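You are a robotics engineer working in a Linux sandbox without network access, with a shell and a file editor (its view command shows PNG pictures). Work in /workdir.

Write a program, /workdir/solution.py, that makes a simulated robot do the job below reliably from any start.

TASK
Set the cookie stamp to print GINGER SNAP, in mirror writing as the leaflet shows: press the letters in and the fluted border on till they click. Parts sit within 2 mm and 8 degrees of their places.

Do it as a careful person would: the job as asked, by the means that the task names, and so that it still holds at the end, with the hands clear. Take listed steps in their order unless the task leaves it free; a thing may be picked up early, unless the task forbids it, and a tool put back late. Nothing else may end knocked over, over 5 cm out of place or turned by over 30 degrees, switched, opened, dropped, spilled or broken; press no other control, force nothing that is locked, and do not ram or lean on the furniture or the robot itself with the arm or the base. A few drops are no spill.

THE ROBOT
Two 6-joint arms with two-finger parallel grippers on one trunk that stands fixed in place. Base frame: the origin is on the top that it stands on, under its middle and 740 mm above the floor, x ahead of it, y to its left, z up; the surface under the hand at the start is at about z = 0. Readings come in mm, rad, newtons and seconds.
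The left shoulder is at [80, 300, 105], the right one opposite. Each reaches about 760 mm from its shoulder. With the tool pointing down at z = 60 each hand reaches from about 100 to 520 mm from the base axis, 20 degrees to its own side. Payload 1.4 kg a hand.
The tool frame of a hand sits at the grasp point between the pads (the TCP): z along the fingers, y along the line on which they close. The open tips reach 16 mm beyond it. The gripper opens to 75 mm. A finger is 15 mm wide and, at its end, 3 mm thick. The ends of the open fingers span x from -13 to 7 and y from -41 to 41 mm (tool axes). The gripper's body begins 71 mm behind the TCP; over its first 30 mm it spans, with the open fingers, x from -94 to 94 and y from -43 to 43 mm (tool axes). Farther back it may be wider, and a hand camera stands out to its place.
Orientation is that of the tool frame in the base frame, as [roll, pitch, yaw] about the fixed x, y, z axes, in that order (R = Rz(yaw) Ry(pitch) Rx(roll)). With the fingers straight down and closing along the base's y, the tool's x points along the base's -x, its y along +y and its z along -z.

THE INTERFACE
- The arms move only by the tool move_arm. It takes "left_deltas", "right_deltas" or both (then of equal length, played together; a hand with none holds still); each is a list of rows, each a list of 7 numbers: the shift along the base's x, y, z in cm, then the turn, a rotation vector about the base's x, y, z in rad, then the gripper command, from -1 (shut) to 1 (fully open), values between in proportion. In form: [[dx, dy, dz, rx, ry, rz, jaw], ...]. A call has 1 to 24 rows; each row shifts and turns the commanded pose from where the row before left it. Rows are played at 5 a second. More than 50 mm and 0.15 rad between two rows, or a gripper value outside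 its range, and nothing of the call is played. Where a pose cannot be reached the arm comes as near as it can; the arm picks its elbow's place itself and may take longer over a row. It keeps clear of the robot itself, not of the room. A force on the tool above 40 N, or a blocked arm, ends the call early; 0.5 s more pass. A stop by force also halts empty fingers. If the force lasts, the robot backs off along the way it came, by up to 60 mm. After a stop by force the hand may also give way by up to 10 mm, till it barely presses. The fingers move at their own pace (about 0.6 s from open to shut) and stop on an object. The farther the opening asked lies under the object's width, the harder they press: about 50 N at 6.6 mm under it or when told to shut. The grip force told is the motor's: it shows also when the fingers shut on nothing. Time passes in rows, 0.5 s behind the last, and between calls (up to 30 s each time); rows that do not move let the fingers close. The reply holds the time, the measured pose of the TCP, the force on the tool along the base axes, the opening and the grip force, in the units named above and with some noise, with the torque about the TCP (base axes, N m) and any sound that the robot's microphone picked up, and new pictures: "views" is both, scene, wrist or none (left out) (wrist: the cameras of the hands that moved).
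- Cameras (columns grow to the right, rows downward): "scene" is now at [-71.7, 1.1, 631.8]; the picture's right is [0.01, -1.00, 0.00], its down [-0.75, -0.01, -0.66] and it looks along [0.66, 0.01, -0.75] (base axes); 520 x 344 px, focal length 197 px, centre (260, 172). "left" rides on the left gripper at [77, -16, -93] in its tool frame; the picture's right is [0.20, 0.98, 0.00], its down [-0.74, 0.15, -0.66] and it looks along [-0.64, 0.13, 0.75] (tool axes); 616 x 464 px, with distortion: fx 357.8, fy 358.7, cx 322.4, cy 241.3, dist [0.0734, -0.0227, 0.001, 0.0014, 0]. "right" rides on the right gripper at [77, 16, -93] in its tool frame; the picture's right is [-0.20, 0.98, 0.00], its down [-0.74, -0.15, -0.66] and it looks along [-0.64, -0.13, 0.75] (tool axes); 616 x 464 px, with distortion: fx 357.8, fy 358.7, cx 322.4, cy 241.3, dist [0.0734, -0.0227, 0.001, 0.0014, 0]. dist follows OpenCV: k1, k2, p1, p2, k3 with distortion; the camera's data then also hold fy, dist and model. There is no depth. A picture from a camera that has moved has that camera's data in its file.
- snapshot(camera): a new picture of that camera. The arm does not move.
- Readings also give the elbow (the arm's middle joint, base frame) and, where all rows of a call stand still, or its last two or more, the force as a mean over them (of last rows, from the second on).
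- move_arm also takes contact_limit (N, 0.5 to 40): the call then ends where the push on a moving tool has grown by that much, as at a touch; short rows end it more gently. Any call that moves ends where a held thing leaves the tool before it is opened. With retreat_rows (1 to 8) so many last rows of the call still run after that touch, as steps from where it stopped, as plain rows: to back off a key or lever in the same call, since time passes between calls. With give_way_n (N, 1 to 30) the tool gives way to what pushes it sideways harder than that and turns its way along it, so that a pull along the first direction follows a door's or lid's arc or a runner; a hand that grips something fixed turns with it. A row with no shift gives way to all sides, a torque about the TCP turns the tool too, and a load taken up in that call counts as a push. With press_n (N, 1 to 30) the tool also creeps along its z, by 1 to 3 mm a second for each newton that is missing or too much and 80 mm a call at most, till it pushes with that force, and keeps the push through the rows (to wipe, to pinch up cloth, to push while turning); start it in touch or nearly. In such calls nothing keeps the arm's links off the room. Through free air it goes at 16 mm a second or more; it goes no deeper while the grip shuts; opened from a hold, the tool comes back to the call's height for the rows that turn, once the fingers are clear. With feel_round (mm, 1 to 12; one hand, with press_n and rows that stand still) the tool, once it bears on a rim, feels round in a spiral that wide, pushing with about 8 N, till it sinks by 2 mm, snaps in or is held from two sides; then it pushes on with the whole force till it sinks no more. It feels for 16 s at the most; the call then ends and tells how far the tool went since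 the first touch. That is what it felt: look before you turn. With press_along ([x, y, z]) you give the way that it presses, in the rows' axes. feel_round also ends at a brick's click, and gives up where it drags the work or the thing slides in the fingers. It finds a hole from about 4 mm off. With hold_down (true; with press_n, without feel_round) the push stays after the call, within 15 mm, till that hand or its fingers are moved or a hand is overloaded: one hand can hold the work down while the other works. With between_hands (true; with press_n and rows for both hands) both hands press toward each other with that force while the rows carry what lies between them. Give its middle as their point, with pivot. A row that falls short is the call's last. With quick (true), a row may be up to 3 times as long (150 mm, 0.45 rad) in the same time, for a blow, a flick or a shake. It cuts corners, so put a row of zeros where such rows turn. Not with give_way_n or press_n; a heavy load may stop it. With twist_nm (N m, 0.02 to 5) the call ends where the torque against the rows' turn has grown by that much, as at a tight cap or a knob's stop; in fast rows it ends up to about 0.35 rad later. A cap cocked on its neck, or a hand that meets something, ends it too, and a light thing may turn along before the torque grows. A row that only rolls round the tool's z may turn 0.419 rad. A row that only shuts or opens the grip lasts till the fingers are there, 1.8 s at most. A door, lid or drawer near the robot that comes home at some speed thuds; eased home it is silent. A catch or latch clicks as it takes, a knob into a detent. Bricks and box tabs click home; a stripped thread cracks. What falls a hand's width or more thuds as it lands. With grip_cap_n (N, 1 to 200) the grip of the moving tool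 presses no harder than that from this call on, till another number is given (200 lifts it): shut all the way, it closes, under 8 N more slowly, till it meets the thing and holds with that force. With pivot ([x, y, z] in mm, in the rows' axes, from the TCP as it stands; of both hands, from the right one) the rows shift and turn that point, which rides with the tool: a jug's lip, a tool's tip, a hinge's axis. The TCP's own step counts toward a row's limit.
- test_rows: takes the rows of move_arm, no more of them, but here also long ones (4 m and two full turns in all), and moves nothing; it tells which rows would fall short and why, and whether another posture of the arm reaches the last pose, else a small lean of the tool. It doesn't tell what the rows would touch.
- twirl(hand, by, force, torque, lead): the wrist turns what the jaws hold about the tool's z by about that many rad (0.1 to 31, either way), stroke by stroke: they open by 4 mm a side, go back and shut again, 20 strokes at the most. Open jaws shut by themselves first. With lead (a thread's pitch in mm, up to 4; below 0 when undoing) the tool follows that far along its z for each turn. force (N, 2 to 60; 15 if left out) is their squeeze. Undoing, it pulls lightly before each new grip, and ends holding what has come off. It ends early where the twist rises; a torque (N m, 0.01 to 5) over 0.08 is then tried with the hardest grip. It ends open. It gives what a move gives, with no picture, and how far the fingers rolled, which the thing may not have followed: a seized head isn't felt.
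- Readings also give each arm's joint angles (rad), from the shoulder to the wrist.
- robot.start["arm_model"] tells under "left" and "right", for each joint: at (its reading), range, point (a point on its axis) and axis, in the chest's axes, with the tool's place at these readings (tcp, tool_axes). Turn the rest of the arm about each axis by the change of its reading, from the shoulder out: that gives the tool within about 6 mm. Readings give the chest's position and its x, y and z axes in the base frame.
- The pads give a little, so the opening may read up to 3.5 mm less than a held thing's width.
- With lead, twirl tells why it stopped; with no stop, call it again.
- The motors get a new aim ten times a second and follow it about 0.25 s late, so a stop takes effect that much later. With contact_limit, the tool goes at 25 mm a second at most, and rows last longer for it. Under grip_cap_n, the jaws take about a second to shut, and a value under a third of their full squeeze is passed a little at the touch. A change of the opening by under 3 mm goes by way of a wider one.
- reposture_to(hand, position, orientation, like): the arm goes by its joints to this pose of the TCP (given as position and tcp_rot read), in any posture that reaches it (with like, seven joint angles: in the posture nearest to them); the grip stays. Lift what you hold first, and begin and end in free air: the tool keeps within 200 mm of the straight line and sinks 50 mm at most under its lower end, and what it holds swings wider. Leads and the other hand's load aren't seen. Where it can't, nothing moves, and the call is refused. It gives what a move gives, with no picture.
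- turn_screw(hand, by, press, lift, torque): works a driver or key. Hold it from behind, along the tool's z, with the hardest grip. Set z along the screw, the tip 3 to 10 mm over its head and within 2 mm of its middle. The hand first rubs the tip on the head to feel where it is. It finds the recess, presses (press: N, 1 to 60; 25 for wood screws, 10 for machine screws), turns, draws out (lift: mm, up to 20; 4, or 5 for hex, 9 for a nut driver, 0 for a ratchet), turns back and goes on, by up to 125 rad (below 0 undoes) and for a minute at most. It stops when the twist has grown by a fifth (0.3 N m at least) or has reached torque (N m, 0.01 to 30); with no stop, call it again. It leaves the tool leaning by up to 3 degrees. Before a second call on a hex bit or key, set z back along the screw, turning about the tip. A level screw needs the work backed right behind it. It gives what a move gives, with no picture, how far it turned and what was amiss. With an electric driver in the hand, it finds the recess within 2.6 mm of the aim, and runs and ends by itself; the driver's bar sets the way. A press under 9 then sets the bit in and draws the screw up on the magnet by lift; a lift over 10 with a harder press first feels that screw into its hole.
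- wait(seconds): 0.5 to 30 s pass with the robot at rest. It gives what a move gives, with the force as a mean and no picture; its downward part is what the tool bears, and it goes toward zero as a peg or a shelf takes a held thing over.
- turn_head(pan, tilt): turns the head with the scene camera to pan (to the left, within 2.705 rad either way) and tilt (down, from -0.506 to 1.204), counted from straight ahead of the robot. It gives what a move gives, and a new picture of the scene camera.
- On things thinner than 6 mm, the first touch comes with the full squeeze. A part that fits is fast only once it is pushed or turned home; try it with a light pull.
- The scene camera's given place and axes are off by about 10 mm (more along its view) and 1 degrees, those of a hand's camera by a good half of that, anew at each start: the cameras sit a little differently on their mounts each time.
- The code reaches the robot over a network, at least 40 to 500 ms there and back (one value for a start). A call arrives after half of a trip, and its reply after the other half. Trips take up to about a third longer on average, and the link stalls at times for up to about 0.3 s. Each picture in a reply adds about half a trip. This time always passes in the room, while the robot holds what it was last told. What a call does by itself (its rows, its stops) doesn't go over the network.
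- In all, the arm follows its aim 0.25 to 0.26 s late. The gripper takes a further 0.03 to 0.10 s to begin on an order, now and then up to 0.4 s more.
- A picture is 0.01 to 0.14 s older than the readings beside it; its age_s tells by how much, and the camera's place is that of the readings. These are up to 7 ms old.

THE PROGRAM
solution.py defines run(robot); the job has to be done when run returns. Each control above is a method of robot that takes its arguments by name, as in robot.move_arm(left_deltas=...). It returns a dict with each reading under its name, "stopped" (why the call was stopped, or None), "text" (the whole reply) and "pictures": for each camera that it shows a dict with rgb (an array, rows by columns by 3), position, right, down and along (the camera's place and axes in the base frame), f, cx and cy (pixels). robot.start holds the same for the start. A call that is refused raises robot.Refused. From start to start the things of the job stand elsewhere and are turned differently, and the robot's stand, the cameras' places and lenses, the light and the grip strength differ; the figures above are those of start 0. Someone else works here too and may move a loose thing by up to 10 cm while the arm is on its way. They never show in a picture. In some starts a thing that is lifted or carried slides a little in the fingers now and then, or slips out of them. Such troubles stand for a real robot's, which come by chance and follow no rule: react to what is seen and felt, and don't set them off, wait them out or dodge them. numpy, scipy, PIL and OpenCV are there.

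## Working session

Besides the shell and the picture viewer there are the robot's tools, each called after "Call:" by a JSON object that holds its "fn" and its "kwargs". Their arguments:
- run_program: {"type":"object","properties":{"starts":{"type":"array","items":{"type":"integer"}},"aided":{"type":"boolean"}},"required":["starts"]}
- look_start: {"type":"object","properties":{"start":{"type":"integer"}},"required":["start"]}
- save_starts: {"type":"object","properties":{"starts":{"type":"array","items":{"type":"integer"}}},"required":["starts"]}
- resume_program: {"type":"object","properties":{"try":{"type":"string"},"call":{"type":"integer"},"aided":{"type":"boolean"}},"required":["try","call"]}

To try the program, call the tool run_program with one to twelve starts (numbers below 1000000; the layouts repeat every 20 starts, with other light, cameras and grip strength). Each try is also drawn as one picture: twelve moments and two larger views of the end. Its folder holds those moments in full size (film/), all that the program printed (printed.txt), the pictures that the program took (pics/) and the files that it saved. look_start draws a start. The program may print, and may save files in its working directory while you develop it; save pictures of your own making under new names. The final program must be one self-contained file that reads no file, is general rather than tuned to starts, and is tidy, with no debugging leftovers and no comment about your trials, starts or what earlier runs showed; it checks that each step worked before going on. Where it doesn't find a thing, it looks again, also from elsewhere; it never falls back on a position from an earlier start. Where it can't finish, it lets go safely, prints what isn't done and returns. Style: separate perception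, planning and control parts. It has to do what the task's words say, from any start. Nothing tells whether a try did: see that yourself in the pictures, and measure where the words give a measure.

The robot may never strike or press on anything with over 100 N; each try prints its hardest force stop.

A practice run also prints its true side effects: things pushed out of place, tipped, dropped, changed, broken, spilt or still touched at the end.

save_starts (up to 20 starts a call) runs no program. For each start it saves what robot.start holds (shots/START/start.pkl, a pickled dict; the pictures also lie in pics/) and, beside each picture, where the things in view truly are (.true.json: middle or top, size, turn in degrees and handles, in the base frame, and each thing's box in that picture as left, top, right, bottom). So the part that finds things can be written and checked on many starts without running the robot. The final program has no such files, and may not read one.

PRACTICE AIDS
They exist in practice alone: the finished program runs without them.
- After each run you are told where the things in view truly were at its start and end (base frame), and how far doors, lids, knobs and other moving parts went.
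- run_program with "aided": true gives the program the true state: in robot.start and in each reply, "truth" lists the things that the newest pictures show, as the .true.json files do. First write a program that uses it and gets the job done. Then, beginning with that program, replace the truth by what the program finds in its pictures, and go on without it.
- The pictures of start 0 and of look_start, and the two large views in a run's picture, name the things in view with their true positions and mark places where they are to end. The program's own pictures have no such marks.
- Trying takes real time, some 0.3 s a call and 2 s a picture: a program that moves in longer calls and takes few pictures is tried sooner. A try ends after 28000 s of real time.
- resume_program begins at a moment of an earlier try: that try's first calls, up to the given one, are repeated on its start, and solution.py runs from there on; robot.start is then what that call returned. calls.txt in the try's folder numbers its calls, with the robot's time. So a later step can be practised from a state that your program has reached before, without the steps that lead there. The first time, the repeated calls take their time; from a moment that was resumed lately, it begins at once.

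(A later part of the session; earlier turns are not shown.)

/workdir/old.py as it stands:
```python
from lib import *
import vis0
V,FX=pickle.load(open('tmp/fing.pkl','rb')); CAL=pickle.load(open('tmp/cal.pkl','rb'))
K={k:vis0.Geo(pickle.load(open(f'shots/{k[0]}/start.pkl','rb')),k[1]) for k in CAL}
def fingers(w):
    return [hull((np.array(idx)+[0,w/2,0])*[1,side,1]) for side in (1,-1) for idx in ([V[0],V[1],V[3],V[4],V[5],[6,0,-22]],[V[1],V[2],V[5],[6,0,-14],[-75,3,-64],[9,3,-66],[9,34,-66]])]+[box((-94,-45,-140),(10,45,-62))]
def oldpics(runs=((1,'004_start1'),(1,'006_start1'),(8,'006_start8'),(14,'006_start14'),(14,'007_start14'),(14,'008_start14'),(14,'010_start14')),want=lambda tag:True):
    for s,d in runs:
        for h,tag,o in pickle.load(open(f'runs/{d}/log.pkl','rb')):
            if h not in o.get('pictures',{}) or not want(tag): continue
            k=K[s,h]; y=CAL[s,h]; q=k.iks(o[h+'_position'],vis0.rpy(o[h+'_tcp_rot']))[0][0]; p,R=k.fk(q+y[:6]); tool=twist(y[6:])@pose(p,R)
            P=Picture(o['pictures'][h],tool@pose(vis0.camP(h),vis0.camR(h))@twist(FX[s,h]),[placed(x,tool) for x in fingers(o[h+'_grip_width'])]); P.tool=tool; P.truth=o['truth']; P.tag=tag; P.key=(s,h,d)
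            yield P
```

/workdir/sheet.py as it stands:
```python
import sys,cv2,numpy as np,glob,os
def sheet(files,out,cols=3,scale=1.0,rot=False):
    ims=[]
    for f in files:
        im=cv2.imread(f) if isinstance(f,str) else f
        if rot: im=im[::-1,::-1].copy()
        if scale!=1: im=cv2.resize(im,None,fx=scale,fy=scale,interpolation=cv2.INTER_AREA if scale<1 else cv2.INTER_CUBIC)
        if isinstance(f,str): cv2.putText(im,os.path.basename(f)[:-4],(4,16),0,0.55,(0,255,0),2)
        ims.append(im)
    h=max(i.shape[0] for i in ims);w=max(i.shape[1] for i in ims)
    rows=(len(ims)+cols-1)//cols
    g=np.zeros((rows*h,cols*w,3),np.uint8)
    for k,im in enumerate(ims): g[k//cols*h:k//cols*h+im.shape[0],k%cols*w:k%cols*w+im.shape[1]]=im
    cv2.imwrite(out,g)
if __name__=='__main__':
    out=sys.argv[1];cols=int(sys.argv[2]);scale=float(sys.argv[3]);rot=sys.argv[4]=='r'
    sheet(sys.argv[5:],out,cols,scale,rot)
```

```bash
cd /workdir && cat src/f_planning.py
```

```text
# ======================================================================================
# Planning
# ======================================================================================

JOINTS = [0, 1, 3, 4, 5, 6]


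class Trouble(Exception):
    """A step did not work; the job looks again and plans anew."""


def from_segment(points, start, end):
    run = end - start
    part = np.clip(((points - start) * run).sum(-1) / (run * run).sum(-1), 0, 1)
    return norm(points - start - part[..., None] * run, axis=-1)


class ArmModel:
    """An arm's kinematics, with the errors of its readings and its camera's place on the hand."""

    def __init__(self, start, side):
        model, chest = start['arm_model'][side], np.array(start['chest position'])
        self.side, self.at, self.range = side, np.array(model['at'])[JOINTS], np.array(model['range'])[JOINTS]
        self.point, self.axis = np.array(model['point'])[JOINTS] + chest, unit(np.array(model['axis'])[JOINTS])
        self.home = pose(model['tcp'] + chest, Rotation.from_matrix(np.transpose(model['tool_axes'])).as_matrix())
        self.offsets, self.stand = np.zeros(6), np.eye(4)
        point, axis = self.point, self.axis
        wrist = point[4] + axis[4] * np.linalg.lstsq(np.c_[axis[4], -axis[5]], point[5] - point[4], rcond=None)[0][0]
        links = np.diff([*point[:4], wrist], axis=0)
        links -= np.outer(links @ axis[1], axis[1])
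        self.wrist, self.shoulder, self.links = apply(inv(self.home), wrist), norm(links[0, :2]), norm(links[1:], axis=1)
        self.sign = np.sign(np.diag(self.angles(self.forward(self.at + .01 * np.eye(6))) - self.angles(self.home)))
        self.zero = self.at - self.sign * self.angles(self.home)
        self.mount = inv(read_pose(start, side)) @ Picture(start['pictures'][side]).camera

    def chain(self, joints, count):
        matrix = np.eye(4)
        for i in range(count):
            turn = spin(self.axis[i], np.degrees(joints[..., i] - self.at[i]))
            turn[..., :3, 3] = self.point[i] - turn[..., :3, :3] @ self.point[i]
            matrix = matrix @ turn
        return matrix

    def forward(self, joints):
        """The tool's pose as the robot reads it."""
        return self.chain(joints, 6) @ self.home

    def angles(self, tools):
        """The arm's angles in closed form: a turning plane with three links, then two turns of the wrist."""
        x, y, z = np.moveaxis(tools[..., :3, 3] + tools[..., :3, :3] @ self.wrist - [*self.point[0, :2], self.point[1, 2]], -1, 0)
        azimuth = np.arctan2(y, x)
        local = spin(Z, -np.degrees(azimuth)) @ tools
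        pitch, aside = np.arctan2(local[..., 0, 2], -local[..., 2, 2]), np.arcsin(np.clip(local[..., 1, 2], -1, 1))
        ahead = local[..., 0, :3] * np.cos(pitch)[..., None] + local[..., 2, :3] * np.sin(pitch)[..., None]
        upper, lower, hand = self.links
        out, up = np.hypot(x, y) - self.shoulder - hand * np.sin(pitch), z + hand * np.cos(pitch)
        bend = np.arccos(np.clip((out ** 2 + up ** 2 - upper ** 2 - lower ** 2) / (2 * upper * lower), -1, 1))
        rise = np.arctan2(up, out) + np.arctan2(lower * np.sin(bend), upper + lower * np.cos(bend))
        return np.stack([azimuth, rise, bend, pitch - rise + bend, aside, np.arctan2(ahead[..., 1], -ahead[..., 0])], -1)

    def inverse(self, tools):
        return self.zero + self.sign * self.angles(tools)

    def tool(self, joints):
        """The tool's true pose."""
        return self.stand @ self.forward(joints + self.offsets)

    def joints(self, tools):
        return self.inverse(inv(self.stand) @ tools) - self.offsets

    def margin(self, joints):
        """How far (rad) the joints are from their limits and the elbow from being straight."""
        room = np.minimum(joints - self.range[:, 0], self.range[:, 1] - joints).min(-1)
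        return np.minimum(room, (joints[..., 2] - self.zero[2] - max(-self.offsets[2], 0)) * .5 - .12)

    def within_reach(self, tool):
        """The joints for a pose in free air; at the end of the arm's reach the fingers point outward a little."""
        tip = apply(tool, TIP * Z)
        axis = unit(np.cross(tip - self.point[0], Z))
        joints = self.joints(pose(tip) @ spin(axis, np.arange(0, 20.)) @ pose(-tip) @ tool)
        return joints[(np.minimum(self.margin(joints), .04) - 1e-3 * np.arange(20)).argmax()]

    def self_gap(self, joints):
        """How far (mm) the hand is from where the robot stops it for its own body's sake."""
        points = apply(self.forward(joints), np.r_[grid([-94, 0], [-45, 45], [-71, -100]), [(0, 0, 15), (90, 0, -90), (70, 0, -120)]])
        shoulder, elbow = apply(self.chain(joints, 1), self.point[1:2]), apply(self.chain(joints, 2), self.point[2:3])
        upper_arm = from_segment(points, shoulder, elbow) - np.repeat([92, 80], [8, 3])
        column = from_segment(points, self.point[0] * [1, 1, 0], self.point[0] * [1, 1, 0] + 110 * Z) - 80
        pole = norm(points[..., :2] + [30, 0], axis=-1) - 125
        return np.min([upper_arm, column, pole], (0, -1))

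    def calibrate(self, joints, stamps, guess):
        """Fits the readings' errors to poses of the stamp in the camera's frame. Returns the stamp and each miss."""
        def misses(values):
            self.offsets, self.stand = values[:6], twist(values[6:12])
            stamp = levelled(guess, STAMP_HEIGHT) @ shift(*values[12:14], 0) @ spin(Z, values[14])
            return stamp, untwist(inv(stamp) @ self.tool(joints) @ self.mount @ stamps) / np.repeat([1, .007], 3)

        spread = np.repeat([.05, 5, .01, 200], [6, 3, 3, 3])
        best = least_squares(lambda v: np.r_[misses(v)[1].ravel(), v / spread], np.zeros(15), x_scale=spread, loss='soft_l1')
        stamp, errors = misses(best.x)
        return stamp, norm(errors, axis=1)


def read_pose(reading, side):
    return pose(reading[side + '_position'], Rotation.from_euler('xyz', reading[side + '_tcp_rot']).as_matrix())


def raised(matrix, height):
    return shift(0, 0, height) @ matrix


def clearance(tools, points, solids, floor=0.):
    """How far points on the tool stay from solids and over a floor, for each pose (up to 40 mm)."""
    gaps = np.empty(len(tools))
    for first in range(0, len(tools), 500):
        places = apply(tools[first:first + 500], points).astype(np.float32)
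        least, middle = np.minimum(places[..., 2].min(1) - floor, 40), places.mean(1)
        radius = norm(points - points.mean(0), axis=1).max()
        for solid in solids:
            near = gap(solid, middle) < radius + 40
            least[near] = np.minimum(least[near], gap(solid.astype(np.float32), places[near]).min(1))
        gaps[first:first + 500] = least
    return gaps


def opening_for(part):
    return 18.0 if part.name == BORDER_NAME else 34.0


def grips_for(name):
    """The poses of the tool, in a part's frame, in which it may be gripped."""
    if name == BORDER_NAME:
        x, side, turn, tilt = grid([-10, 10], [-1, 1], [0, 180], steps(20, 10)).T
        tips = shift(x, side * WALL_MIDDLE[1], BORDER_HEIGHT - 11) @ spin(Z, turn)
    elif name == TIPPED:
        turn, tilt = grid([0, 90, 180, 270], np.arange(-180, 180, 6)).T
        return pose(MIDDLE) @ spin(Z, turn) @ spin(Y, -tilt) @ DOWN @ shift(0, 0, -TIP - 1)
    else:
        turn, tilt = grid([0, 90, 180, 270], steps(35, 5)).T
        tips = spin(Z, turn) @ shift(tilt / 6 - 1.5, 0, 15 + .08 * np.abs(tilt))
    return tips @ spin(Y, -tilt) @ DOWN @ shift(0, 0, -TIP)


def squared(grip, planned):
    """A grip as it is once the fingers have shut and turned the part to face them."""
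    axis = planned[:3, 1]
    result = pose(grip[:3, 3], twist(np.r_[0, 0, 0, np.cross(grip[:3, 1], axis)])[:3, :3] @ grip[:3, :3])
    return pose(axis * (axis @ apply(planned, TIP * Z) - axis @ apply(result, TIP * Z))) @ result


def tool_tilt(tools):
    """Degrees between the fingers and straight down."""
    return 180 - lean(tools)


Pick = namedtuple('Pick', 'cost arm part grip')
Put = namedtuple('Put', 'cost pose seat')


class Planner:
    """Chooses views, grips, places to put things and ways between them."""

    FLOOR, STOPOVER, HOPELESS = 32., 8., 100.

    def __init__(self, world, arms):
        self.world, self.arms, self.failures = world, arms, []

    def obstacles(self, arm, but=None):
        side = np.sign(arm.point[0, 1])
        low, high = sorted([-side * 245, -side * 560])
        leaflet = self.world.leaflet_solid() - [0, 0, 0, self.world.leaflet_doubt]
        return [leaflet, *self.world.solids(but)[1:], box((-50, low, 0), (330, high, 500))]

    def effort(self, arm, tools, opening, solids):
        """The cost of working at tool poses: near limits, near things, or where it went wrong before."""
        flat = tools.reshape(-1, 4, 4)
        cost, joints = np.full(len(flat), np.inf), arm.joints(flat)
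        margin = np.minimum(arm.margin(joints), arm.margin(arm.joints(raised(flat, 22))) + .02)
        able = (margin > .02) & (tool_tilt(flat) < 42)
        own, room = arm.self_gap(joints[able]), clearance(flat[able], hand_points(opening), solids)
        cost[able] = (16 * np.maximum(.22 - margin[able], 0) + .2 * np.maximum(12 - own, 0) + .4 * np.maximum(7 - room, 0)
                      + 3 * np.maximum(2 - room, 0) + np.where((own < -15) | (room < -2), np.inf, 0)
                      + (tool_tilt(flat[able]) / 22) ** 2)
        for other, tool in self.failures:
            if other is arm:
                cost += 3 * (norm(flat[:, :3, 3] - tool[:3, 3], axis=1) < 25) * (norm(flat[:, :3, :3] - tool[:3, :3], axis=(1, 2)) < .3)
        return cost.reshape(tools.shape[:-2])

    def seating(self, arm, part, grips, seats):
        """For each grip, the cost of setting the part into the best of its seats, and which that is."""
        if not len(seats):
            return np.full(len(grips), np.inf), np.zeros(len(grips), int)
        tools = (levelled(self.world.stamp, STAMP_HEIGHT) @ seats)[:, None] @ grips
        cost = self.effort(arm, tools, opening_for(part), self.obstacles(arm, part))
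        outward = np.degrees(np.arcsin(-grips[:, 2, 0]))
        usable = (np.abs(grips[:, 1, 1]) > .97) & (tool_tilt(grips) < 38)
        if part.name != BORDER_NAME:
            usable &= apply(grips, FINGER[[0, 4]])[..., 2].min(1) > SOCKET_DEPTH + .5
        return np.where(usable, cost.min(0) + .12 * np.maximum(8 - outward, 0), np.inf), cost.argmin(0)

    def rests(self, part):
        """Level poses on bare table, clear of everything else."""
        half = part.shape.corners[-1, :2] + (4 if part.name == BORDER_NAME else 10)
        outline = np.vstack([rectangle(half * size, 8, 7) for size in (.6, 1)])
        x, y, turn = grid(np.arange(130, 490, 20), steps(340, 20), np.arange(0, 360, 30)).T
        rests = shift(x, y, 0) @ spin(Z, turn)
        cells = np.round((apply(rests, outline)[..., :2] - TABLE[0, 0, :2]) / CELL).astype(int)
        bare = cv2.erode(self.world.bare, np.ones((5, 5)))[cells[..., 0], cells[..., 1]].min(1)
        room = clearance(rests, outline, self.world.solids(part), -40)
        fitness = np.minimum(room, 25) - 60 * np.maximum(.5 - bare, 0) - np.abs(y) / 60
        spots = []
        while len(spots) < 20 and fitness.max() > -10:
            here = norm(rests[:, :2, 3] - rests[fitness.argmax(), :2, 3], axis=1)
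            spots.append(np.flatnonzero((here < 1) & (fitness > fitness.max() - 10)))
            fitness[here < 45] = -np.inf
        spots = np.concatenate(spots or [np.zeros(0, int)])
        return rests[spots], .15 * np.maximum(20 - room[spots], 0) + 12 * np.maximum(.5 - bare[spots], 0)

    def onward(self, part, rests, seats):
        """The cost of the next step from poses on the table: to seat the part or, lying, to right it."""
        cost, upright = np.full(len(rests), self.HOPELESS), lean(rests[0]) < 1
        grips = grips_for(('I' if part.name == TIPPED else part.name) if upright else TIPPED)
        for arm in self.arms:
            if upright and len(seats):
                later = self.seating(arm, part, grips, seats)[0]
            else:
                later = np.where(tool_tilt(grips) < (1 if upright else 56), 0, np.inf)
            later[tool_tilt(rests[0] @ grips) > 38] = np.inf
            for index in np.argsort(later)[:min(6, np.isfinite(later).sum())]:
                now = self.effort(arm, rests @ grips[index], opening_for(part), self.obstacles(arm, part))
                cost = np.minimum(cost, now + later[index])
        return cost + (0 if upright else self.STOPOVER)

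    def stopovers(self, part, seats):
        """A function that gives the best way to put the part on the table from a grip."""
        rests, crowding = self.rests(part)
        faces = [np.eye(4)] + [spin(axis, turn) for axis in (X, Y) for turn in (90, -90) if part.name != BORDER_NAME]

        def grounded(turned):
            return raised(turned, -apply(turned, part.shape.corners)[:, 2].min()) if lean(turned) > 1 else turned

        @lru_cache
        def onward(face):
            return self.onward(part, rests @ grounded(faces[face]), seats)

        def best(arm, grip):
            puts = [Put(np.inf, None, None)]
            for index, face in enumerate(faces if len(rests) else ()):
                tool = face @ grip
                excess = max(tool_tilt(tool) - 33, 0)
                if excess < 23 and abs(tool[2, 1]) < .3:
                    poses = rests @ grounded(spin(unit(np.cross(Z, tool[:3, 2]) + 1e-9), excess) @ face)
                    cost = self.effort(arm, poses @ grip, opening_for(part), self.obstacles(arm, part))
                    cost += onward(index) + crowding + self.STOPOVER + (excess / 12) ** 2
                    puts.append(Put(cost.min(), poses[cost.argmin()], None))
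            return min(puts, key=lambda put: put.cost)

        return best

    def choose_pick(self, part, seats):
        """The arm and the grip with which a part gets to its seat most easily."""
        grips, options = grips_for(part.name), []
        for arm in self.arms:
            cost = self.effort(arm, part.pose @ grips, opening_for(part), self.obstacles(arm, part))
            cost[np.abs((part.pose @ grips)[:, 2, 1]) > .5] = np.inf
            seating = self.seating(arm, part, grips, seats)[0]
            options += [(cost[i], seating[i], arm, grips[i]) for i in np.flatnonzero(np.isfinite(cost))]
        picks = [Pick(cost + seating, arm, part, grip) for cost, seating, arm, grip in options]
        best, stopover = min(picks, key=lambda pick: pick.cost, default=Pick(np.inf, None, part, None)), None
        for cost, _, arm, grip in sorted(options, key=lambda option: option[0]):
            if cost + self.STOPOVER < best.cost:
                stopover = stopover or self.stopovers(part, seats)
                best = min(best, Pick(cost + stopover(arm, grip).cost, arm, part, grip), key=lambda pick: pick.cost)
        return best

    def choose_put(self, arm, part, grip, seats):
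        """Where a held part goes: into a seat if it can, else onto the table for a new grip."""
        (cost,), (index,) = self.seating(arm, part, grip[None], seats)
        puts = [Put(cost - 3, None, seats[index])] if np.isfinite(cost) else []
        if cost > self.STOPOVER:
            puts.append(self.stopovers(part, seats)(arm, grip))
        return min(puts, key=lambda put: put.cost)

    def choose_press(self, target):
        """The arm and the tool's pose, in a target's frame, to press on its origin with shut fingers."""
        turn, tilt = grid(np.arange(0, 360, 90), steps(20, 10)).T
        poses = spin(Z, turn) @ spin(Y, -tilt) @ DOWN @ shift(0, 0, -TIP)
        costs = np.array([self.effort(arm, raised(target @ poses, 10), 0, self.obstacles(arm)) for arm in self.arms])
        costs += turn % 180 / 45
        if not np.isfinite(costs.min()):
            raise Trouble('the place to press is out of reach')
        arm, index = np.unravel_index(costs.argmin(), costs.shape)
        return self.arms[arm], poses[index]

    def safety(self, arm, joints, points):
        """How much room (mm) the hand has in postures that it passes through."""
        room = clearance(arm.tool(joints), points, self.obstacles(arm), self.FLOOR)
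        return np.min([room, arm.self_gap(joints) + 15, 400 * arm.margin(joints) + 15], 0)

    def choose_view(self, views, gains, now, points, room):
        """The safe view with the most gain for the way there, and that gain."""
        gains = gains * .4 ** views.uses / (1 + .4 * np.abs(views.joints - now).max(1))
        gains *= np.clip(self.safety(views.arm, views.joints, points) - room, 0, 1)
        return gains.argmax(), gains.max()

    def route(self, arm, start, goal, points):
        """Postures that lead to a goal with room all the way, if need be over higher and nearer ones."""
        def eased(joints, up, back):
            tool = arm.tool(joints)
            return arm.joints(pose(up * Z - back * unit((tool[:3, 3] - arm.point[0]) * [1, 1, 0])) @ tool)

        ways = [[goal]]
        for up, back in ((30, 0), (30, 50), (0, -50), (70, 0), (70, 70), (70, -70), (30, 120), (120, 140), (130, -60)):
            first, last = eased(start, up, back), eased(goal, up, back)
            ways += [[eased((start + goal) / 2, up, back), goal], [first, goal], [last, goal], [first, last, goal]]
        ends = np.minimum(self.safety(arm, np.array([start, goal]), points) - 1, 18)
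        best, most = None, -6
        for way in ways:
            path = np.vstack([np.linspace(a, b, 3 + int(np.abs(b - a).max() / .04)) for a, b in zip([start] + way, way)])
            places = arm.tool(path)[:, :3, 3]
            needed = np.min([end + .1 * norm(places - place, axis=1) for end, place in zip(ends, places[[0, -1]])], 0)
            spare = (self.safety(arm, path, points) - np.minimum(needed, 18)).min()
            if spare >= 0:
                return way
            if spare > most:
                best, most = way, spare
        if best is None:
            raise Trouble('no free way')
        return best


class Views:
    """Postures from which a hand's camera looks down on the table."""

    def __init__(self, arm, shot):
        self.arm, self.lens = arm, Picture(shot, arm.mount, hand_solids(JAW_OPEN))
        rows, columns = self.lens.valid.shape
        flat = (grid(range(rows), range(columns))[:, ::-1] - self.lens.centre) / self.lens.focal
        seen = self.lens.sees(apply(arm.mount, 300 * np.c_[flat, np.ones(len(flat))])).reshape(rows, columns)
        self.mask = cv2.erode(seen.astype(np.float32), np.ones((31, 31)))
        azimuth, radius, height, turn, tilt, aside = np.random.default_rng(0).uniform(
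            (-110, 130, 80, -115, -45, -25), (110, 540, 210, 115, 20, 25), (9000, 6)).T
        tools = (shift(*arm.point[0, :2], 0) @ spin(Z, azimuth) @ shift(radius, 0, height)
                 @ spin(Z, turn) @ spin(Y, -tilt) @ spin(X, aside) @ DOWN)
        joints = arm.joints(tools)
        self.joints = joints[(arm.margin(joints) > .12) & (arm.self_gap(joints) > 20) & (tools[:, 0, 3] > 60)]
        self.uses = np.zeros(len(self.joints))

    def showing(self, points):
        """For each posture and point, whether the point is in the picture."""
        return self.lens.sample(self.mask, self.lens.pixels(apply(inv(self.arm.tool(self.joints)), points)))

    def quality(self, points):
        """For each posture and point, how well the camera sees it, and from how far."""
        rays = points - (self.arm.tool(self.joints) @ self.arm.mount)[:, None, :3, 3]
        return view_quality(rays) * self.showing(points), norm(rays, axis=-1)

    def of_whole(self, points):
        """For each posture, how good a close view of all of some points it gives."""
        quality, distance = self.quality(points)
        return quality.mean(1) ** 3 * np.clip(1.6 - distance.mean(1) / 300, 0, 1)

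    def of_cells(self, interest):
        """For each posture, how much of what is of interest on the table it shows."""
        near = norm(CELLS - self.arm.point[0], axis=1) < 680
        cells = np.argsort(-interest * near)[:1200]
        return sum(self.quality(CELLS[some] + SIGN)[0] @ interest[some] for some in np.array_split(cells, 8))
```

```bash
cd /workdir && cat src/g_control.py
```

```text
# ======================================================================================
# Control
# ======================================================================================

HOVER, STILL = 44.0, [0.0] * 6


class Arm:
    """Moves one arm. Its joints lag and stick, so every move starts from the latest reading."""

    def __init__(self, robot, side):
        self.robot, self.side, self.reading = robot, side, robot.start
        self.model, self.opening, self.sounds = ArmModel(robot.start, side), JAW_OPEN, []
        self.parking = self.model.joints(shift(*self.model.point[0, :2], 0) @ spin(Z, 35 * np.sign(self.model.point[0, 1]))
                                         @ shift(220, 0, 160) @ DOWN)

    @property
    def joints(self):
        return self.model.inverse(read_pose(self.reading, self.side))

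    @property
    def tool(self):
        return self.model.tool(self.joints)

    @property
    def width(self):
        return self.reading[self.side + '_grip_width']

    @property
    def force(self):
        return np.array(self.reading[self.side + '_contact_force'])

    def heard(self, sound):
        """Whether a sound came since this was last asked."""
        earlier, self.sounds = self.sounds, [text for text in self.sounds if sound not in text]
        return earlier != self.sounds

    def take(self, reading):
        self.reading = reading
        if reading.get('heard'):
            self.sounds.append(str(reading['heard']))

    def picture(self):
        self.take(self.robot.snapshot(camera=self.side))
        return self.placed_picture(self.reading)

    def placed_picture(self, reading):
        tool = self.model.tool(self.model.inverse(read_pose(reading, self.side)))
        hand = hand_solids(round(reading[self.side + '_grip_width']))
        return Picture(reading['pictures'][self.side], tool @ self.model.mount, [placed(solid, tool) for solid in hand])

    def play(self, rows, **options):
        """Plays rows, as many calls as it takes. Tells whether they ran to their end."""
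        rows = [[*map(float, row), 2 * self.opening / JAW_OPEN - 1] for row in rows]
        for first in range(0, len(rows), 24):
            self.take(self.robot.move_arm(**{self.side + '_deltas': rows[first:first + 24]}, **options))
            if self.reading['stopped'] or any('out of reach' in key for key in self.reading):
                return False
        return True

    def grip(self, opening):
        self.opening = opening
        self.play([STILL] * 2)

    def follow(self, way, pace=42, **options):
        """Goes through postures, by at most pace (mm) a row."""
        rows = []
        for start, end in zip([self.joints] + way, way):
            for count in range(1, 200):
                poses = self.model.forward(np.linspace(start, end, count + 1))
                shifts = np.diff(poses[:, :3, 3], axis=0)
                turns = untwist(poses[1:] @ inv(poses[:-1]))[:, 3:]
                if norm(shifts, axis=1).max() < pace and norm(turns, axis=1).max() < .14:
                    break
            rows += list(np.c_[shifts / 10, turns])
        return self.play(rows + [STILL] * (len(rows) > 2), **options)

    def move(self, tool, **options):
        """A short move near things."""
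        joints = self.model.within_reach(tool)
        if self.model.margin(joints) < -.1 or apart(tool, self.tool)[0] > 130:
            raise Trouble('out of reach')
        return self.follow([joints], 14, **options)

    def error(self, tool):
        """How far the fingertips are from a pose: sideways and in height (mm), and in angle (degrees)."""
        step = apply(tool, TIP * Z) - apply(self.tool, TIP * Z)
        return np.array([norm(step[:2]), abs(step[2]), apart(tool, self.tool)[1]])

    def settle(self, tool, tolerance, guarded=False):
        """Creeps up on a pose. Tells whether nothing stood in the way."""
        before, reachable = self.force, self.model.tool(self.model.within_reach(tool))
        for _ in range(6):
            if (self.error(reachable) < tolerance).all():
                break
            long_way = guarded and self.error(reachable)[:2].max() > 4
            free = self.move(tool, **({'contact_limit': 14} if long_way else {}))
            if not free or norm(self.force - before) > 20:
                return False
        return True

    def feel_down(self):
        """Feels for the hole under what it holds and pushes that in."""
        self.play([STILL] * 2, press_n=3, feel_round=4, press_along=[0, 0, -1])


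# ======================================================================================
# The job
# ======================================================================================

class Job:
    """Works with one arm at a time, the other parked, and looks before and after every step."""

    def __init__(self, robot):
        self.robot, self.arms = robot, {side: Arm(robot, side) for side in ('left', 'right')}
        self.arm = self.world = self.planner = self.held = self.grip = None
        self.views, self.unclicked, self.framed = {}, set(), False

    # ---- getting about ----

    def outline(self):
        """The points of the hand and of what it holds."""
        points = hand_points(max(self.arm.opening, self.arm.width))
        return np.r_[points, apply(inv(self.grip), self.held.shape.points[::3, :3])] if self.held else points

    def travel(self, goal):
        for _ in range(3):
            arrived = self.arm.follow(self.planner.route(self.arm.model, self.arm.joints, goal, self.outline()))
            self.check_hold()
            if arrived and np.abs(self.arm.joints - goal).max() < .15:
                return
        raise Trouble('the arm does not get there')

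    def hover(self, tool):
        self.travel(self.arm.model.within_reach(raised(tool, HOVER)))
        return self.look()

    def rise(self):
        """Goes straight up, till the hand and its load are over everything on the table."""
        for _ in range(3):
            tool = self.arm.tool
            beside_stamp = norm((tool - self.world.stamp)[:2, 3]) < 150
            height = (68 if beside_stamp else 54) - apply(tool, self.outline())[:, 2].min()
            if height < 8:
                return
            self.arm.move(raised(tool, height + 2))

    def use(self, side):
        if self.arm and self.arm.side != side:
            self.park()
        self.arm = self.arms[side]

    def park(self):
        self.rise()
        self.arm.opening = JAW_OPEN
        self.travel(self.arm.parking)

    # ---- looking ----

    def look(self):
        picture = self.arm.picture()
        self.check_hold()
        if self.held:
            tool = self.arm.tool
            self.held.pose = tool @ inv(self.grip)
            found = find_held(picture, self.held, tool)
            if found is not None:
                self.held.pose, self.held.seen, self.grip = found, picture, inv(found) @ tool
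            picture.solids += self.held.solids()
        self.world.observe(picture, self.held)
        return picture

    def go_to_view(self, gains, least=0., sides=None, room=20):
        """Goes to the best view by gains(views), if that is worth it."""
        options = []
        for side in sides or ([self.arm.side] if self.held else self.views):
            arm, views = self.arms[side], self.views[side]
            points = self.outline() if self.held else hand_points(JAW_OPEN)
            index, gain = self.planner.choose_view(views, gains(views), arm.joints, points, room)
            options.append((gain * (1 if arm is self.arm else .4), side, index))
        gain, side, index = max(options)
        if gain <= least:
            return False
        self.use(side)
        self.views[side].uses[index] += 1
        self.rise()
        if not self.held:
            self.arm.opening = JAW_OPEN
        self.travel(self.views[side].joints[index])
        return True

    def explore(self, least=0., sides=None):
        return self.go_to_view(lambda views: views.of_cells(self.world.interest), least, sides) and self.look()

    def view_stamp(self):
        """A picture that shows the stamp, looked for more and more widely."""
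        for attempt in range(8):
            corners = apply(self.world.stamp, PLATE.corners)
            if attempt < 2:
                self.go_to_view(lambda views: views.of_whole(corners))
            else:
                self.world.wonder_about(corners.mean(0), 90, 3)
                self.go_to_view(lambda views: views.of_cells(self.world.interest))
            if self.look() is self.world.stamp_seen:
                return self.world.stamp_seen
        raise Trouble('the stamp is not to be seen')

    def survey(self):
        """Finds the leaflet and the stamp with the head's camera."""
        for arm in self.arms.values():
            arm.follow([arm.parking])
        for pan, tilt in ((0, .9), (.3, .8), (-.3, .8), (0, .7)):
            picture = Picture(self.robot.turn_head(pan=pan, tilt=tilt)['pictures']['scene'])
            leaflet, match = find_leaflet(picture, shift(560, 0, 0), (340, 20, 0), (30, 10, 15, 5), (8, 4, 4, 2))
            stamp = spot_stamp(picture, [placed(LEAFLET_SOLID, leaflet)])
            if match > .55 and stamp is not None:
                self.world = World(leaflet, stamp @ spin(Z, 180 * (stamp[0, 0] < 0)))
                self.planner = Planner(self.world, [arm.model for arm in self.arms.values()])
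                return
        raise Trouble('the stamp and its leaflet are not to be seen')

    def calibrate(self, side):
        """Learns an arm's errors from views of the stamp in unlike postures."""
        self.use(side)
        arm, world, shot = self.arm, self.world, self.robot.start['pictures'][side]
        given, readings, sightings = arm.model.mount, [], []
        arm.model.mount = find_mount([shot], given, self.robot.start[side + '_grip_width'])
        self.views[side] = Views(arm.model, shot)

        def unlike(views):
            distances = [norm(views.joints - joints, axis=1) for joints, _ in sightings[-7:]]
            return views.of_whole(apply(world.stamp, PLATE.corners)) ** .5 * np.min([np.full(len(views.joints), 2), *distances], 0) ** 2

        for _ in range(24):
            self.go_to_view(unlike, sides=[side], room=35)
            picture = arm.picture()
            readings.append(arm.reading)
            fit = find_stamp(picture, world.stamp, (), [world.leaflet_solid()], slack=5)
            if fit.share < .85 or fit.count < 150:
                continue
            world.stamp = levelled(fit.pose, STAMP_HEIGHT)
            sightings.append((arm.joints, picture.view @ fit.pose))
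            if len(sightings) >= 7:
                arm.model.mount = find_mount([reading['pictures'][side] for reading in readings], given, arm.width)
                world.stamp, misses = arm.model.calibrate(*map(np.array, zip(*sightings[-7:])), world.stamp)
                if misses.max() < 5:
                    for reading in readings[-7:]:
                        world.observe(arm.placed_picture(reading))
                    return
                arm.model.offsets, arm.model.stand = np.zeros(6), np.eye(4)
        raise Trouble(f'the {side} camera gets no steady view of the stamp')

    def prepare(self):
        self.survey()
        for side in self.arms:
            self.calibrate(side)
            for _ in range(3):
                sheet = apply(self.world.leaflet, LEAFLET_CELLS[200::3])
                if self.world.leaflet_doubt and self.go_to_view(lambda views: views.showing(sheet).mean(1) ** 3, sides=[side]):
                    self.look()
            own = np.sign(self.arm.model.point[0, 1]) * CELLS[:, 1] > -30
            for _ in range(7):
                if len(self.world.parts) <= len(TEXT) and self.go_to_view(lambda views: views.of_cells(self.world.interest * own), 8, [side]):
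                    self.look()
        self.world.leaflet_doubt = min(self.world.leaflet_doubt, 8)

    def locate(self, name):
        """The parts that may be the one of that name."""
        for _ in range(24):
            parts = self.world.named(name) or (name != BORDER_NAME and self.world.named(TIPPED))
            if parts:
                return parts
            self.explore()
        return []

    # ---- handling ----

    def check_hold(self):
        if self.held and self.arm.width < (1.2 if self.held.name == BORDER_NAME else 8):
            self.held.pose, lost, self.held = self.arm.tool @ inv(self.grip), self.held, None
            self.world.forget(lost)
            raise Trouble('it slipped out of the fingers')

    def pick_up(self, pick):
        self.use(pick.arm.side)
        arm, part, grip, name = self.arm, pick.part, pick.grip, pick.part.name
        self.rise()
        arm.opening = opening_for(part)
        planned = part.pose
        picture = self.hover(planned @ grip)
        if part.seen is not picture:
            self.planner.failures.append((arm.model, planned @ grip))
            self.world.forget(part)
            raise Trouble('it is not where it was')
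        cost = self.planner.effort(arm.model, part.pose @ grip, arm.opening, self.planner.obstacles(arm.model, part))
        if part.name != name or (np.array(apart(part.pose, planned)) > (14, 20)).any() or not np.isfinite(cost):
            raise Trouble('it lies otherwise than thought')
        self.planner.failures.append((arm.model, part.pose @ grip))
        arm.settle(raised(part.pose @ grip, 20), (2, 4, 2.5))
        free = arm.settle(part.pose @ grip, (1.5, 1.5, 2), guarded=True)
        for _ in range(2):
            self.look()
            if not free or (arm.error(part.pose @ grip) < (2, 1.8, 3)).all():
                break
            free = arm.settle(part.pose @ grip, (1.2, 1.2, 2), guarded=True)
        if (arm.error(part.pose @ grip) > (5, 4.5, 8)).any():
            raise Trouble('the fingers do not get round it')
        arm.grip(0)
        if not (1.2 < arm.width < 6 if name == BORDER_NAME else 12 < arm.width < 23):
            arm.grip(opening_for(part))
            raise Trouble('the grip missed')
        self.planner.failures.pop()
        self.world.parts = [other for other in self.world.parts if other is not part]
        self.held, self.grip = part, squared(inv(part.pose) @ arm.tool, grip)
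        self.rise()
        self.look()

    def let_go(self):
        """Opens the fingers and lifts them off. Returns the part."""
        part, self.held = self.held, None
        part.pose = self.arm.tool @ inv(self.grip)
        self.arm.grip(opening_for(part))
        self.rise()
        return part

    def put_down(self, matrix):
        arm = self.arm
        self.hover(raised(matrix @ self.grip, 10))
        if clearance(matrix[None], self.held.shape.points[:, :3], self.world.solids(), -40)[0] < 4:
            raise Trouble('the place is taken')
        if apply(matrix @ self.grip, hand_points(arm.width))[:, 2].min() < 0:
            raise Trouble('it has slid in the fingers')
        arm.settle(raised(matrix @ self.grip, 14), (4, 4, 3))
        arm.settle(raised(matrix @ self.grip, -.5), (5, 1.5, 5), guarded=True)
        self.check_hold()
        part = self.let_go()
        self.world.parts.append(part)
        if part.seen is not self.look():
            self.world.forget(part)

    def offset(self, seat):
        """How far the held part is from a seat: sideways and, at its highest corner, above it."""
        local = inv(self.world.stamp @ seat) @ self.held.pose
        corners = self.held.shape.corners[::2]
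        return norm(local[:2, 3]), (apply(local, corners) - corners)[:, 2].max()

    def insert(self, seat):
        """Lowers the held part over its seat, feels it in and lets go. Tells whether it clicked."""
        arm, world = self.arm, self.world
        planned = world.stamp @ seat @ self.grip
        if self.hover(planned) is not world.stamp_seen:
            self.planner.failures.append((arm.model, planned))
            self.view_stamp()
            raise Trouble('the stamp is not where it was')
        if (np.array(apart(world.stamp @ seat @ self.grip, planned)) > (14, 10)).any():
            raise Trouble('the stamp or the part has moved')
        self.planner.failures.append((arm.model, planned))
        for height, tolerance in ((31, (1.5, 2.5, 1.5)), (14.5, (.9, 2, 1.2))):
            for _ in range(3):
                if not arm.settle(raised(world.stamp @ seat @ self.grip, height), tolerance, guarded=height < 30):
                    raise Trouble('something is in the way')
                if self.look() is not world.stamp_seen:
                    raise Trouble('the stamp is hidden')
                error = arm.error(raised(world.stamp @ seat @ self.grip, height))
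                if (error < np.add(tolerance, (.7, 1.5, 2.5))).all():
                    break
            if error[0] > 3:
                raise Trouble('the hand does not come to rest over the seat')
        arm.heard('snap')
        arm.feel_down()
        clicked = arm.heard('snap')
        if not clicked:
            self.look()
            aside, above = self.offset(seat)
            if aside > 2.5 or above > 8.5:
                raise Trouble('it does not go in')
        self.planner.failures.pop()
        return self.let_go(), clicked and not arm.heard('pop')

    def press(self, point):
        """Presses on a point, given in the stamp's frame, with shut fingers. Tells whether it clicked."""
        for _ in range(3):
            model, grip = self.planner.choose_press(self.world.stamp @ pose(point))
            self.use(model.side)
            self.rise()
            self.arm.opening, planned = 0, self.world.stamp
            if self.hover(planned @ pose(point) @ grip) is not self.world.stamp_seen:
                self.planner.failures.append((model, raised(planned @ pose(point) @ grip, 10)))
                self.view_stamp()
            elif apart(planned, self.world.stamp)[0] < 14:
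                target = self.world.stamp @ pose(point) @ grip
                self.arm.settle(raised(target, 15), (1.2, 3, 3))
                self.arm.heard('snap')
                self.arm.move(raised(target, -9), contact_limit=14)
                self.rise()
                return self.arm.heard('snap')
        raise Trouble('the place to press is hidden')

    # ---- the steps ----

    def standing(self, socket, picture):
        """How high a letter stands over its seat; inf if it is not in its socket."""
        for _ in range(4):
            height = self.world.check_socket(picture, socket)
            if height is not None and np.isfinite(height):
                return height
            picture = self.view_stamp()
        return np.inf

    def secure_letter(self, socket, picture):
        """Presses a letter that has not clicked or stands proud. Tells whether it is home."""
        for _ in range(3):
            height = self.standing(socket, picture)
            if height < 1.3 and socket not in self.unclicked:
                return True
            if not np.isfinite(height):
                break
            self.press(apply(SEATS[socket], LETTER_HEIGHT * Z))
            self.unclicked.discard(socket)
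            picture = self.look()
        self.world.filled.discard(socket)
        self.world.wonder_about(self.world.stamp[:3, 3], 70, 3)
        return False

    def secure_border(self, part, clicked):
        """Presses on the border's walls till it clicks. Tells whether it is home."""
        self.world.parts.append(part)
        for side in ((-1, 0), (1, 0), (0, -1), (0, 1), (-1, 0), (1, 0)):
            if not clicked:
                clicked = self.press(apply(BORDER_SEAT, (*WALL_MIDDLE * side, BORDER_HEIGHT)))
        for _ in range(4):
            if self.view_stamp() is part.seen:
                local = inv(self.world.stamp @ BORDER_SEAT) @ part.pose
                if norm(local[:2, 3]) < 2.5 and local[2, 3] < (3 if clicked else 1.5) and lean(local) < 2.5:
                    return not self.arm.heard('pop')
        return False

    def install(self, name, seat, secure):
        """Brings a part of that name to its seat, by way of the table if need be."""
        seats = seat @ spin(Z, [0, 180] if name == BORDER_NAME or name in SAME_UPSIDE_DOWN else [0])
        self.planner.failures.clear()
        for _ in range(16):
            try:
                if not self.held:
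                    picks = [self.planner.choose_pick(part, seats if part.name == name else ()) for part in self.locate(name)]
                    if not picks or min(pick.cost for pick in picks) >= Planner.HOPELESS:
                        return False
                    self.pick_up(min(picks, key=lambda pick: pick.cost))
                put = self.planner.choose_put(self.arm.model, self.held, self.grip, seats if self.held.name == name else ())
                if put.seat is not None:
                    if secure(*self.insert(put.seat)):
                        return True
                elif put.pose is not None:
                    self.put_down(put.pose)
                else:
                    self.explore()
            except Trouble:
                self.rise()
        self.set_down()
        return False

    def set_down(self):
        """Gets rid of what the hand holds, on the table."""
        for _ in range(4):
            try:
                if self.held:
                    put = self.planner.choose_put(self.arm.model, self.held, self.grip, ())
                    self.put_down(put.pose) if put.pose is not None else self.explore()
            except Trouble:
                self.rise()

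    def set_letter(self, socket):
        def secure(part, clicked):
            self.world.filled.add(socket)
            if not clicked:
                self.unclicked.add(socket)
            return self.secure_letter(socket, self.look())

        self.install(TEXT[socket], SEATS[socket], secure)

    def set_letters(self):
        for _ in range(3):
            for socket in range(len(TEXT)):
                if socket not in self.world.filled:
                    self.set_letter(socket)
            if any([arm.heard('pop') for arm in self.arms.values()]):
                self.unclicked |= self.world.filled
            picture = self.view_stamp()
            if all([self.secure_letter(socket, picture) for socket in sorted(self.world.filled)]) and not self.missing():
                return

    def missing(self):
        return [TEXT[socket] for socket in range(len(TEXT)) if socket not in self.world.filled]

    def work(self):
        self.prepare()
        self.set_letters()
        if not self.missing():
            self.framed = self.install(BORDER_NAME, BORDER_SEAT, self.secure_border)

    def finish(self):
        """Leaves the hands empty and clear of the work."""
        if self.arm:
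            self.set_down()
            self.park()


def run(robot):
    job = Job(robot)
    for step in (job.work, job.finish):
        try:
            step()
        except (Trouble, robot.Refused) as trouble:
            print('Stopped:', trouble)
    missing = job.missing() if job.world else TEXT
    if missing:
        print('Not done: the letters', ' '.join(missing), 'are not in their sockets.')
    print('The stamp is set to GINGER SNAP.' if job.framed else 'Not done: the border is not on.')
```

```bash
cd /workdir && cat lib.py t8.py lay.py | head -150; ls; ls runs | tail -5; nproc; free -m
```

```text
import glob,pickle,json,time
exec(''.join(open(f).read() for f in sorted(glob.glob('/workdir/src/*.py'))))
np.set_printoptions(suppress=True,linewidth=200,precision=2)
from sheet import sheet
def overlay(pic,rows,M,k=4,solids=(),size=None):
    uv,n=pic.project_edges(rows,M); ok=pic.sees(apply(M,rows[:,:3]),solids); off,c=pic.find_edges(uv,n,rows[:,9:],2)
    cx,cy=np.clip(uv[ok].mean(0) if ok.any() else uv.mean(0),0,[615,463]); h=(size or 300)/k/2
    A=np.array([[k,0,-k*(cx-h)],[0,k,-k*(cy-h)]]); im=cv2.warpAffine(pic.rgb.astype(np.uint8)[:,:,::-1].copy(),A,(int(2*h*k),)*2,flags=cv2.INTER_CUBIC)
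    for p,o,f,cc in zip(uv,ok,off,c):
        if o: cv2.circle(im,tuple(int(x) for x in np.round(A@np.r_[p,1])),1,(0,255,0) if abs(f)<.8 and cc>.045 else (255,80,0),-1)
    return im[::-1,::-1].copy()
from t3 import *
def world_of(s):
    L=layout(s); g=lambda n:[t for t in L if n in t['name']][0]
    W=World(truthpose(g('leaflet'),'lf'),truthpose(g('stamp block'),'st')); W.leaflet_doubt=0; W.bare[:]=1
    for t in L:
        if t['name'].endswith('pan'):
            q=np.abs(apply(inv(pose(t['centre'])@spin(Z,t['yaw'])),TABLE.reshape(-1,3))[:,:2]); W.bare[(q<np.array(t['size'][:2])/2).all(1).reshape(W.bare.shape)]=0
        elif t['name'].startswith('letter'):
            M=truthpose(t,'l'); n=t['name'][7].upper()
            if t['tilt']>20: M=pose(t['centre'])@spin(Z,{3:90,15:0,16:0}[s])@spin(Y,t['tilt'])@shift(0,0,-13); n='?'
            W.parts.append(Part(n,M))
    W.parts.append(Part(BORDER_NAME,truthpose(g('fluted'),'bo'))); return W
if __name__=='__main__':
  for s in map(int,sys.argv[1:]):
    st=pickle.load(open(f'shots/{s}/start.pkl','rb')); A=[ArmModel(st,h) for h in ('left','right')]; W=world_of(s); P=Planner(W,A); out=[]; t0=time.time()
    for k,(name,seat) in enumerate(list(zip(TEXT,SEATS))+[(BORDER_NAME,BORDER_SEAT)]):
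        seats=seat@spin(Z,[0,180] if name==BORDER_NAME or name in SAME_UPSIDE_DOWN else [0]); o=name[:2]+':'
        for it in range(5):
            parts=W.named(name) or W.named('?')
            if not parts: o+='-'; W.filled.add(k); break
            pk=min([P.choose_pick(p,seats if p.name==name else ()) for p in parts],key=lambda p:p.cost)
            if pk.cost>=100: o+='FAIL%.0f'%pk.cost; break
            p=pk.part; W.parts.remove(p); put=P.choose_put(pk.arm,p,pk.grip,seats if p.name==name else ())
            o+='%s%.0f/%.0f'%(pk.arm.side[0],tool_tilt(p.pose@pk.grip),pk.cost)
            try:
                pts=np.r_[hand_points(18),apply(inv(pk.grip),p.shape.points[::3,:3])]
                a=pk.arm.within_reach(raised(p.pose@pk.grip,54)); P.route(pk.arm,a,pk.arm.within_reach(raised((W.stamp@put.seat if put.seat is not None else raised(put.pose,10))@pk.grip,44)),pts)
            except Trouble: o+='NOWAY'
            if put.seat is not None: W.filled.add(k); break
            o+='>'; p.pose=put.pose
            if p.name=='?' and lean(p.pose)<25: p.name=name; p.pose=levelled(p.pose,0)
            elif p.name=='?':
                z=p.pose[:3,2]; p.pose=p.pose@np.eye(4); c=apply(p.pose,MIDDLE); ax=unit(np.cross(z,Z)); p.pose=shift(c[0],c[1],9)@spin(ax,lean(p.pose)-90)@pose(-c)@p.pose
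            W.parts.append(p)
        out.append(o)
    print(s,' '.join(out),'%.0fs'%(time.time()-t0),flush=True)
import json,glob,numpy as np
def layout(s):
    T={}
    for k in [s]+[s+20,s+40]:
        for f in glob.glob(f'shots/{k}/pics/*.true.json'):
            for t in json.load(open(f))['things']:
                T.setdefault((t['name'],round(t['centre'][0]/6),round(t['centre'][1]/6)),t)
    out=[]
    for t in T.values():
        if not any(u['name']==t['name'] and np.hypot(u['centre'][0]-t['centre'][0],u['centre'][1]-t['centre'][1])<10 for u in out): out.append(t)
    return out
if __name__=='__main__':
  for s in range(20):
    L=layout(s); g=lambda n:[t for t in L if n in t['name']][0]
    let=[t for t in L if t['name'].startswith('letter') and 'block' in t['name']]; P=np.array([t['centre'][:2] for t in let])
    D=np.linalg.norm(P[:,None]-P[None],axis=2)+999*np.eye(len(P))
    def bd(t,h):
        a=np.radians(t['yaw']); q=np.abs((P-t['centre'][:2])@np.array([[np.cos(a),-np.sin(a)],[np.sin(a),np.cos(a)]]))-h; return int(np.where(q.max(1)<0,q.max(1),np.linalg.norm(np.maximum(q,0),axis=1)).min())
    f=lambda t:'%d,%d,%d'%(t['centre'][0],t['centre'][1],t['yaw'])
    r=np.hypot(P[:,0]-60,np.abs(P[:,1])-300)
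    print(s,len(let),'st',f(g('stamp block')),'bo',f(g('fluted')),'lf',f(g('leaflet')),'| gaps let',int(D.min()),'bo',bd(g('fluted'),[70,39]),'st',bd(g('stamp block'),[80,50]),'lf',bd(g('leaflet'),[210,96]),'r',int(r.min()),int(r.max()),'x',P[:,0].min(),P[:,0].max())
ba0.py
bo0.py
cal0.py
dev_base.py
e1.py
em0.py
em1.py
exp_base.py
fing.py
gl0.py
gl1.py
gl2.py
kin.py
lay.py
lf0.py
lib.py
old.py
pics
pp.sh
runs
sheet.py
shots
solution.py
src
st0.py
start0
t1.py
t2.py
t3.py
t4.py
t5.py
t6.py
t7.py
t8.py
t9.py
tmp
tr.py
v0.py
vis0.py
zoom.py
008_start14
009_start14
010_start14
011_start14
012_start14
2
               total        used        free      shared  buff/cache   available
Mem:            3984         322        3555          13         325        3662
Swap:              0           0           0
```

View /workdir/start0/pics/000_scene.png

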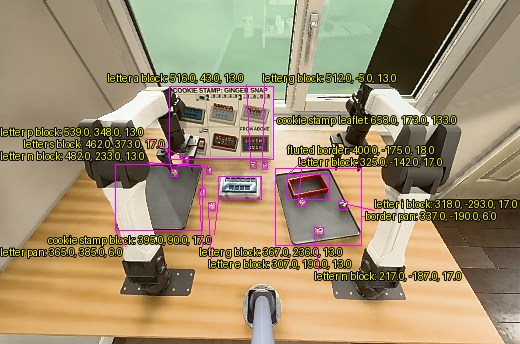

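```bash
cd /workdir && ls runs/008_start14/pics | head -8; head -5 runs/008_start14/calls.txt; cat runs/008_start14/pics/$(ls runs/008_start14/pics | grep json | tail -1) | head -c 900; echo; cat t3.py | head -40; cat dev_base.py | head -60
```

```text
000_left.json
000_left.png
000_right.json
000_right.png
000_scene.json
000_scene.png
010_left.json
010_left.png
1 3.9 s move_arm
2 5.3 s move_arm
3 6.8 s move_arm
4 8.2 s move_arm
5 9.6 s move_arm
{"position": [303.8, 29.9, 173.2], "right": [0.974, 0.2227, 0.042], "down": [0.1376, -0.7283, 0.6713], "along": [0.1801, -0.6481, -0.74], "f": 357.8, "cx": 322.4, "cy": 241.3, "fy": 358.7, "dist": [0.0734, -0.0227, 0.001, 0.0014, 0], "model": "radial", "age_s": 0.131}
from old import *
from lay import layout
import sys
def truthpose(t,kind):
    c=np.array(t['centre'],float)
    if kind=='st': return pose(c+[0,0,17])@spin(Z,t['yaw']+90)
    if kind=='bo': return pose(c-[0,0,14])@spin(Z,t['yaw']+90)
    if kind=='lf': return shift(c[0],c[1],0)@spin(Z,t['yaw']+90)@shift(-96,0,0)
    return pose(c-[0,0,13])@spin(Z,t['yaw'])
if __name__=='__main__':
  for s in sorted(int(f.split('/')[1]) for f in glob.glob('shots/*/start.pkl')):
    st=pickle.load(open(f'shots/{s}/start.pkl','rb')); p=Picture(st['pictures']['scene']); L=layout(s%20); g=lambda n:[t for t in L if n in t['name']][0]
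    t0=time.time(); lf,c=find_leaflet(p,shift(560,0,0),(320,20,0),(30,10,15,5),(8,4,4,2)); t1=time.time()
    sp=spot_stamp(p,[placed(LEAFLET_SOLID,lf)]); t2=time.time()
    d=lambda A,B:untwist(inv(A)@B)[[0,1,5]]*[1,1,57]
    m=[]
    for h in ('left','right'):
        m0=pose(vis0.camP(h),vis0.camR(h)); mm=find_mount([st['pictures'][h]],m0,st[h+'_grip_width']); m.append(norm(apply(inv(mm),[0,0,10])-apply(inv(m0@twist(FX[s,h])),[0,0,10])))
    print(s,d(truthpose(g('leaflet'),'lf'),lf).round(),round(c,2),d(truthpose(g('stamp block'),'st'),sp).round(),np.round(m,1),'%.2f %.2f %.2f'%(t1-t0,t2-t1,time.time()-t2))
import numpy as np
from scipy.spatial.transform import Rotation as Rot
def rpy(a): return Rot.from_euler('xyz', a).as_matrix()
def rotv(w):
    w=np.asarray(w,float); t=np.sqrt(w@w)
    K=np.array([[0,-w[2],w[1]],[w[2],0,-w[0]],[-w[1],w[0],0]])
    if t<1e-9: return np.eye(3)+K
    return np.eye(3)+np.sin(t)/t*K+(1-np.cos(t))/t**2*K@K
def logR(R): return Rot.from_matrix(R).as_rotvec()
def Rz(d): return rotv([0,0,np.radians(d)])
def Ry(d): return rotv([0,np.radians(d),0])
def Rx(d): return rotv([np.radians(d),0,0])
DOWN = np.diag([-1., 1, -1])
J=[0,1,3,4,5,6]
class Kin:
    def __init__(s,start,h):
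        m=start['arm_model'][h]; c=np.array(start['chest position'])
        s.at=np.array(m['at'])[J]; s.rng=np.array(m['range'])[J]
        s.pt=np.array(m['point'])[J]+c; s.ax=np.array(m['axis'])[J]; s.ax/=np.linalg.norm(s.ax,axis=1)[:,None]
        s.tcp=np.array(m['tcp'])+c; u,_,v=np.linalg.svd(np.array(m['tool_axes']).T); s.R0=u@v
    def fk(s,q,jac=False):
        R=np.eye(3);t=np.zeros(3);P=[];A=[]
        for i in range(6):
            P.append(R@s.pt[i]+t);A.append(R@s.ax[i])
            Ri=rotv(s.ax[i]*(q[i]-s.at[i])); t=t+R@(s.pt[i]-Ri@s.pt[i]); R=R@Ri
        p=R@s.tcp+t
        if not jac: return p,R@s.R0
        P=np.array(P);A=np.array(A)
        return p,R@s.R0,np.vstack([np.cross(A,p-P).T,A.T]),P
    def ik(s,p,R,q0=None):
        q=np.array(s.at if q0 is None else q0,float)
        for _ in range(40):
            pc,Rc,Jm,_P=s.fk(q,True)
            e=np.r_[p-pc,200*logR(R@Rc.T)]; Jm[3:]*=200
            if np.abs(e).max()<.01: break
            d=np.linalg.solve(Jm.T@Jm+25*np.eye(6),Jm.T@e); q+=d*min(1,.4/np.abs(d).max())
        margin=np.minimum(q-s.rng[:,0],s.rng[:,1]-q)
        return q,(margin.min() if np.abs(e).max()<.5 else -9)

class Geo(Kin):
    """closed-form inverse kinematics"""
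    def __init__(s,start,h):
        super().__init__(start,h)
        A,P=s.ax,s.pt
        t=np.linalg.lstsq(np.c_[A[4],-A[5]],P[5]-P[4],rcond=None)[0]; W=P[4]+t[0]*A[4]
        s.wrist=s.R0.T@(W-s.tcp); s.base=P[0][:2]; s.z0=P[1][2]
        n=A[1]; flat=lambda v:v-(v@n)*n
        s.r0=np.linalg.norm(flat(P[1]-P[0])[:2]); s.L=[np.linalg.norm(flat(b-a)) for a,b in ((P[1],P[2]),(P[2],P[3]),(P[3],W))]
        g=s.angles(s.tcp[None],s.R0[None])[0]
        p,R=zip(*[s.fk(s.at+.01*np.eye(6)[i]) for i in range(6)])
        s.sign=np.sign(np.diag(s.angles(np.array(p),np.array(R))-g)); s.zero=s.at-s.sign*g
    def angles(s,p,R):
        W=p+R@s.wrist; d=W[:,:2]-s.base; az=np.arctan2(d[:,1],d[:,0]); r=np.hypot(*d.T)-s.r0
        c,sn=np.cos(az),np.sin(az); z=R[:,:,2]; x=R[:,:,0]
        zr,zn=z[:,0]*c+z[:,1]*sn,-z[:,0]*sn+z[:,1]*c
        pitch=np.arctan2(zr,-z[:,2]); side=np.arcsin(np.clip(zn,-1,1))
        a=np.c_[np.cos(pitch)*c,np.cos(pitch)*sn,np.sin(pitch)]
        roll=np.arctan2(np.einsum('ij,ij->i',np.cross(-a,x),z),np.einsum('ij,ij->i',-a,x))
        u=r-s.L[2]*np.sin(pitch); v=W[:,2]-s.z0+s.L[2]*np.cos(pitch); D=np.hypot(u,v)
        with np.errstate(invalid='ignore'):
```

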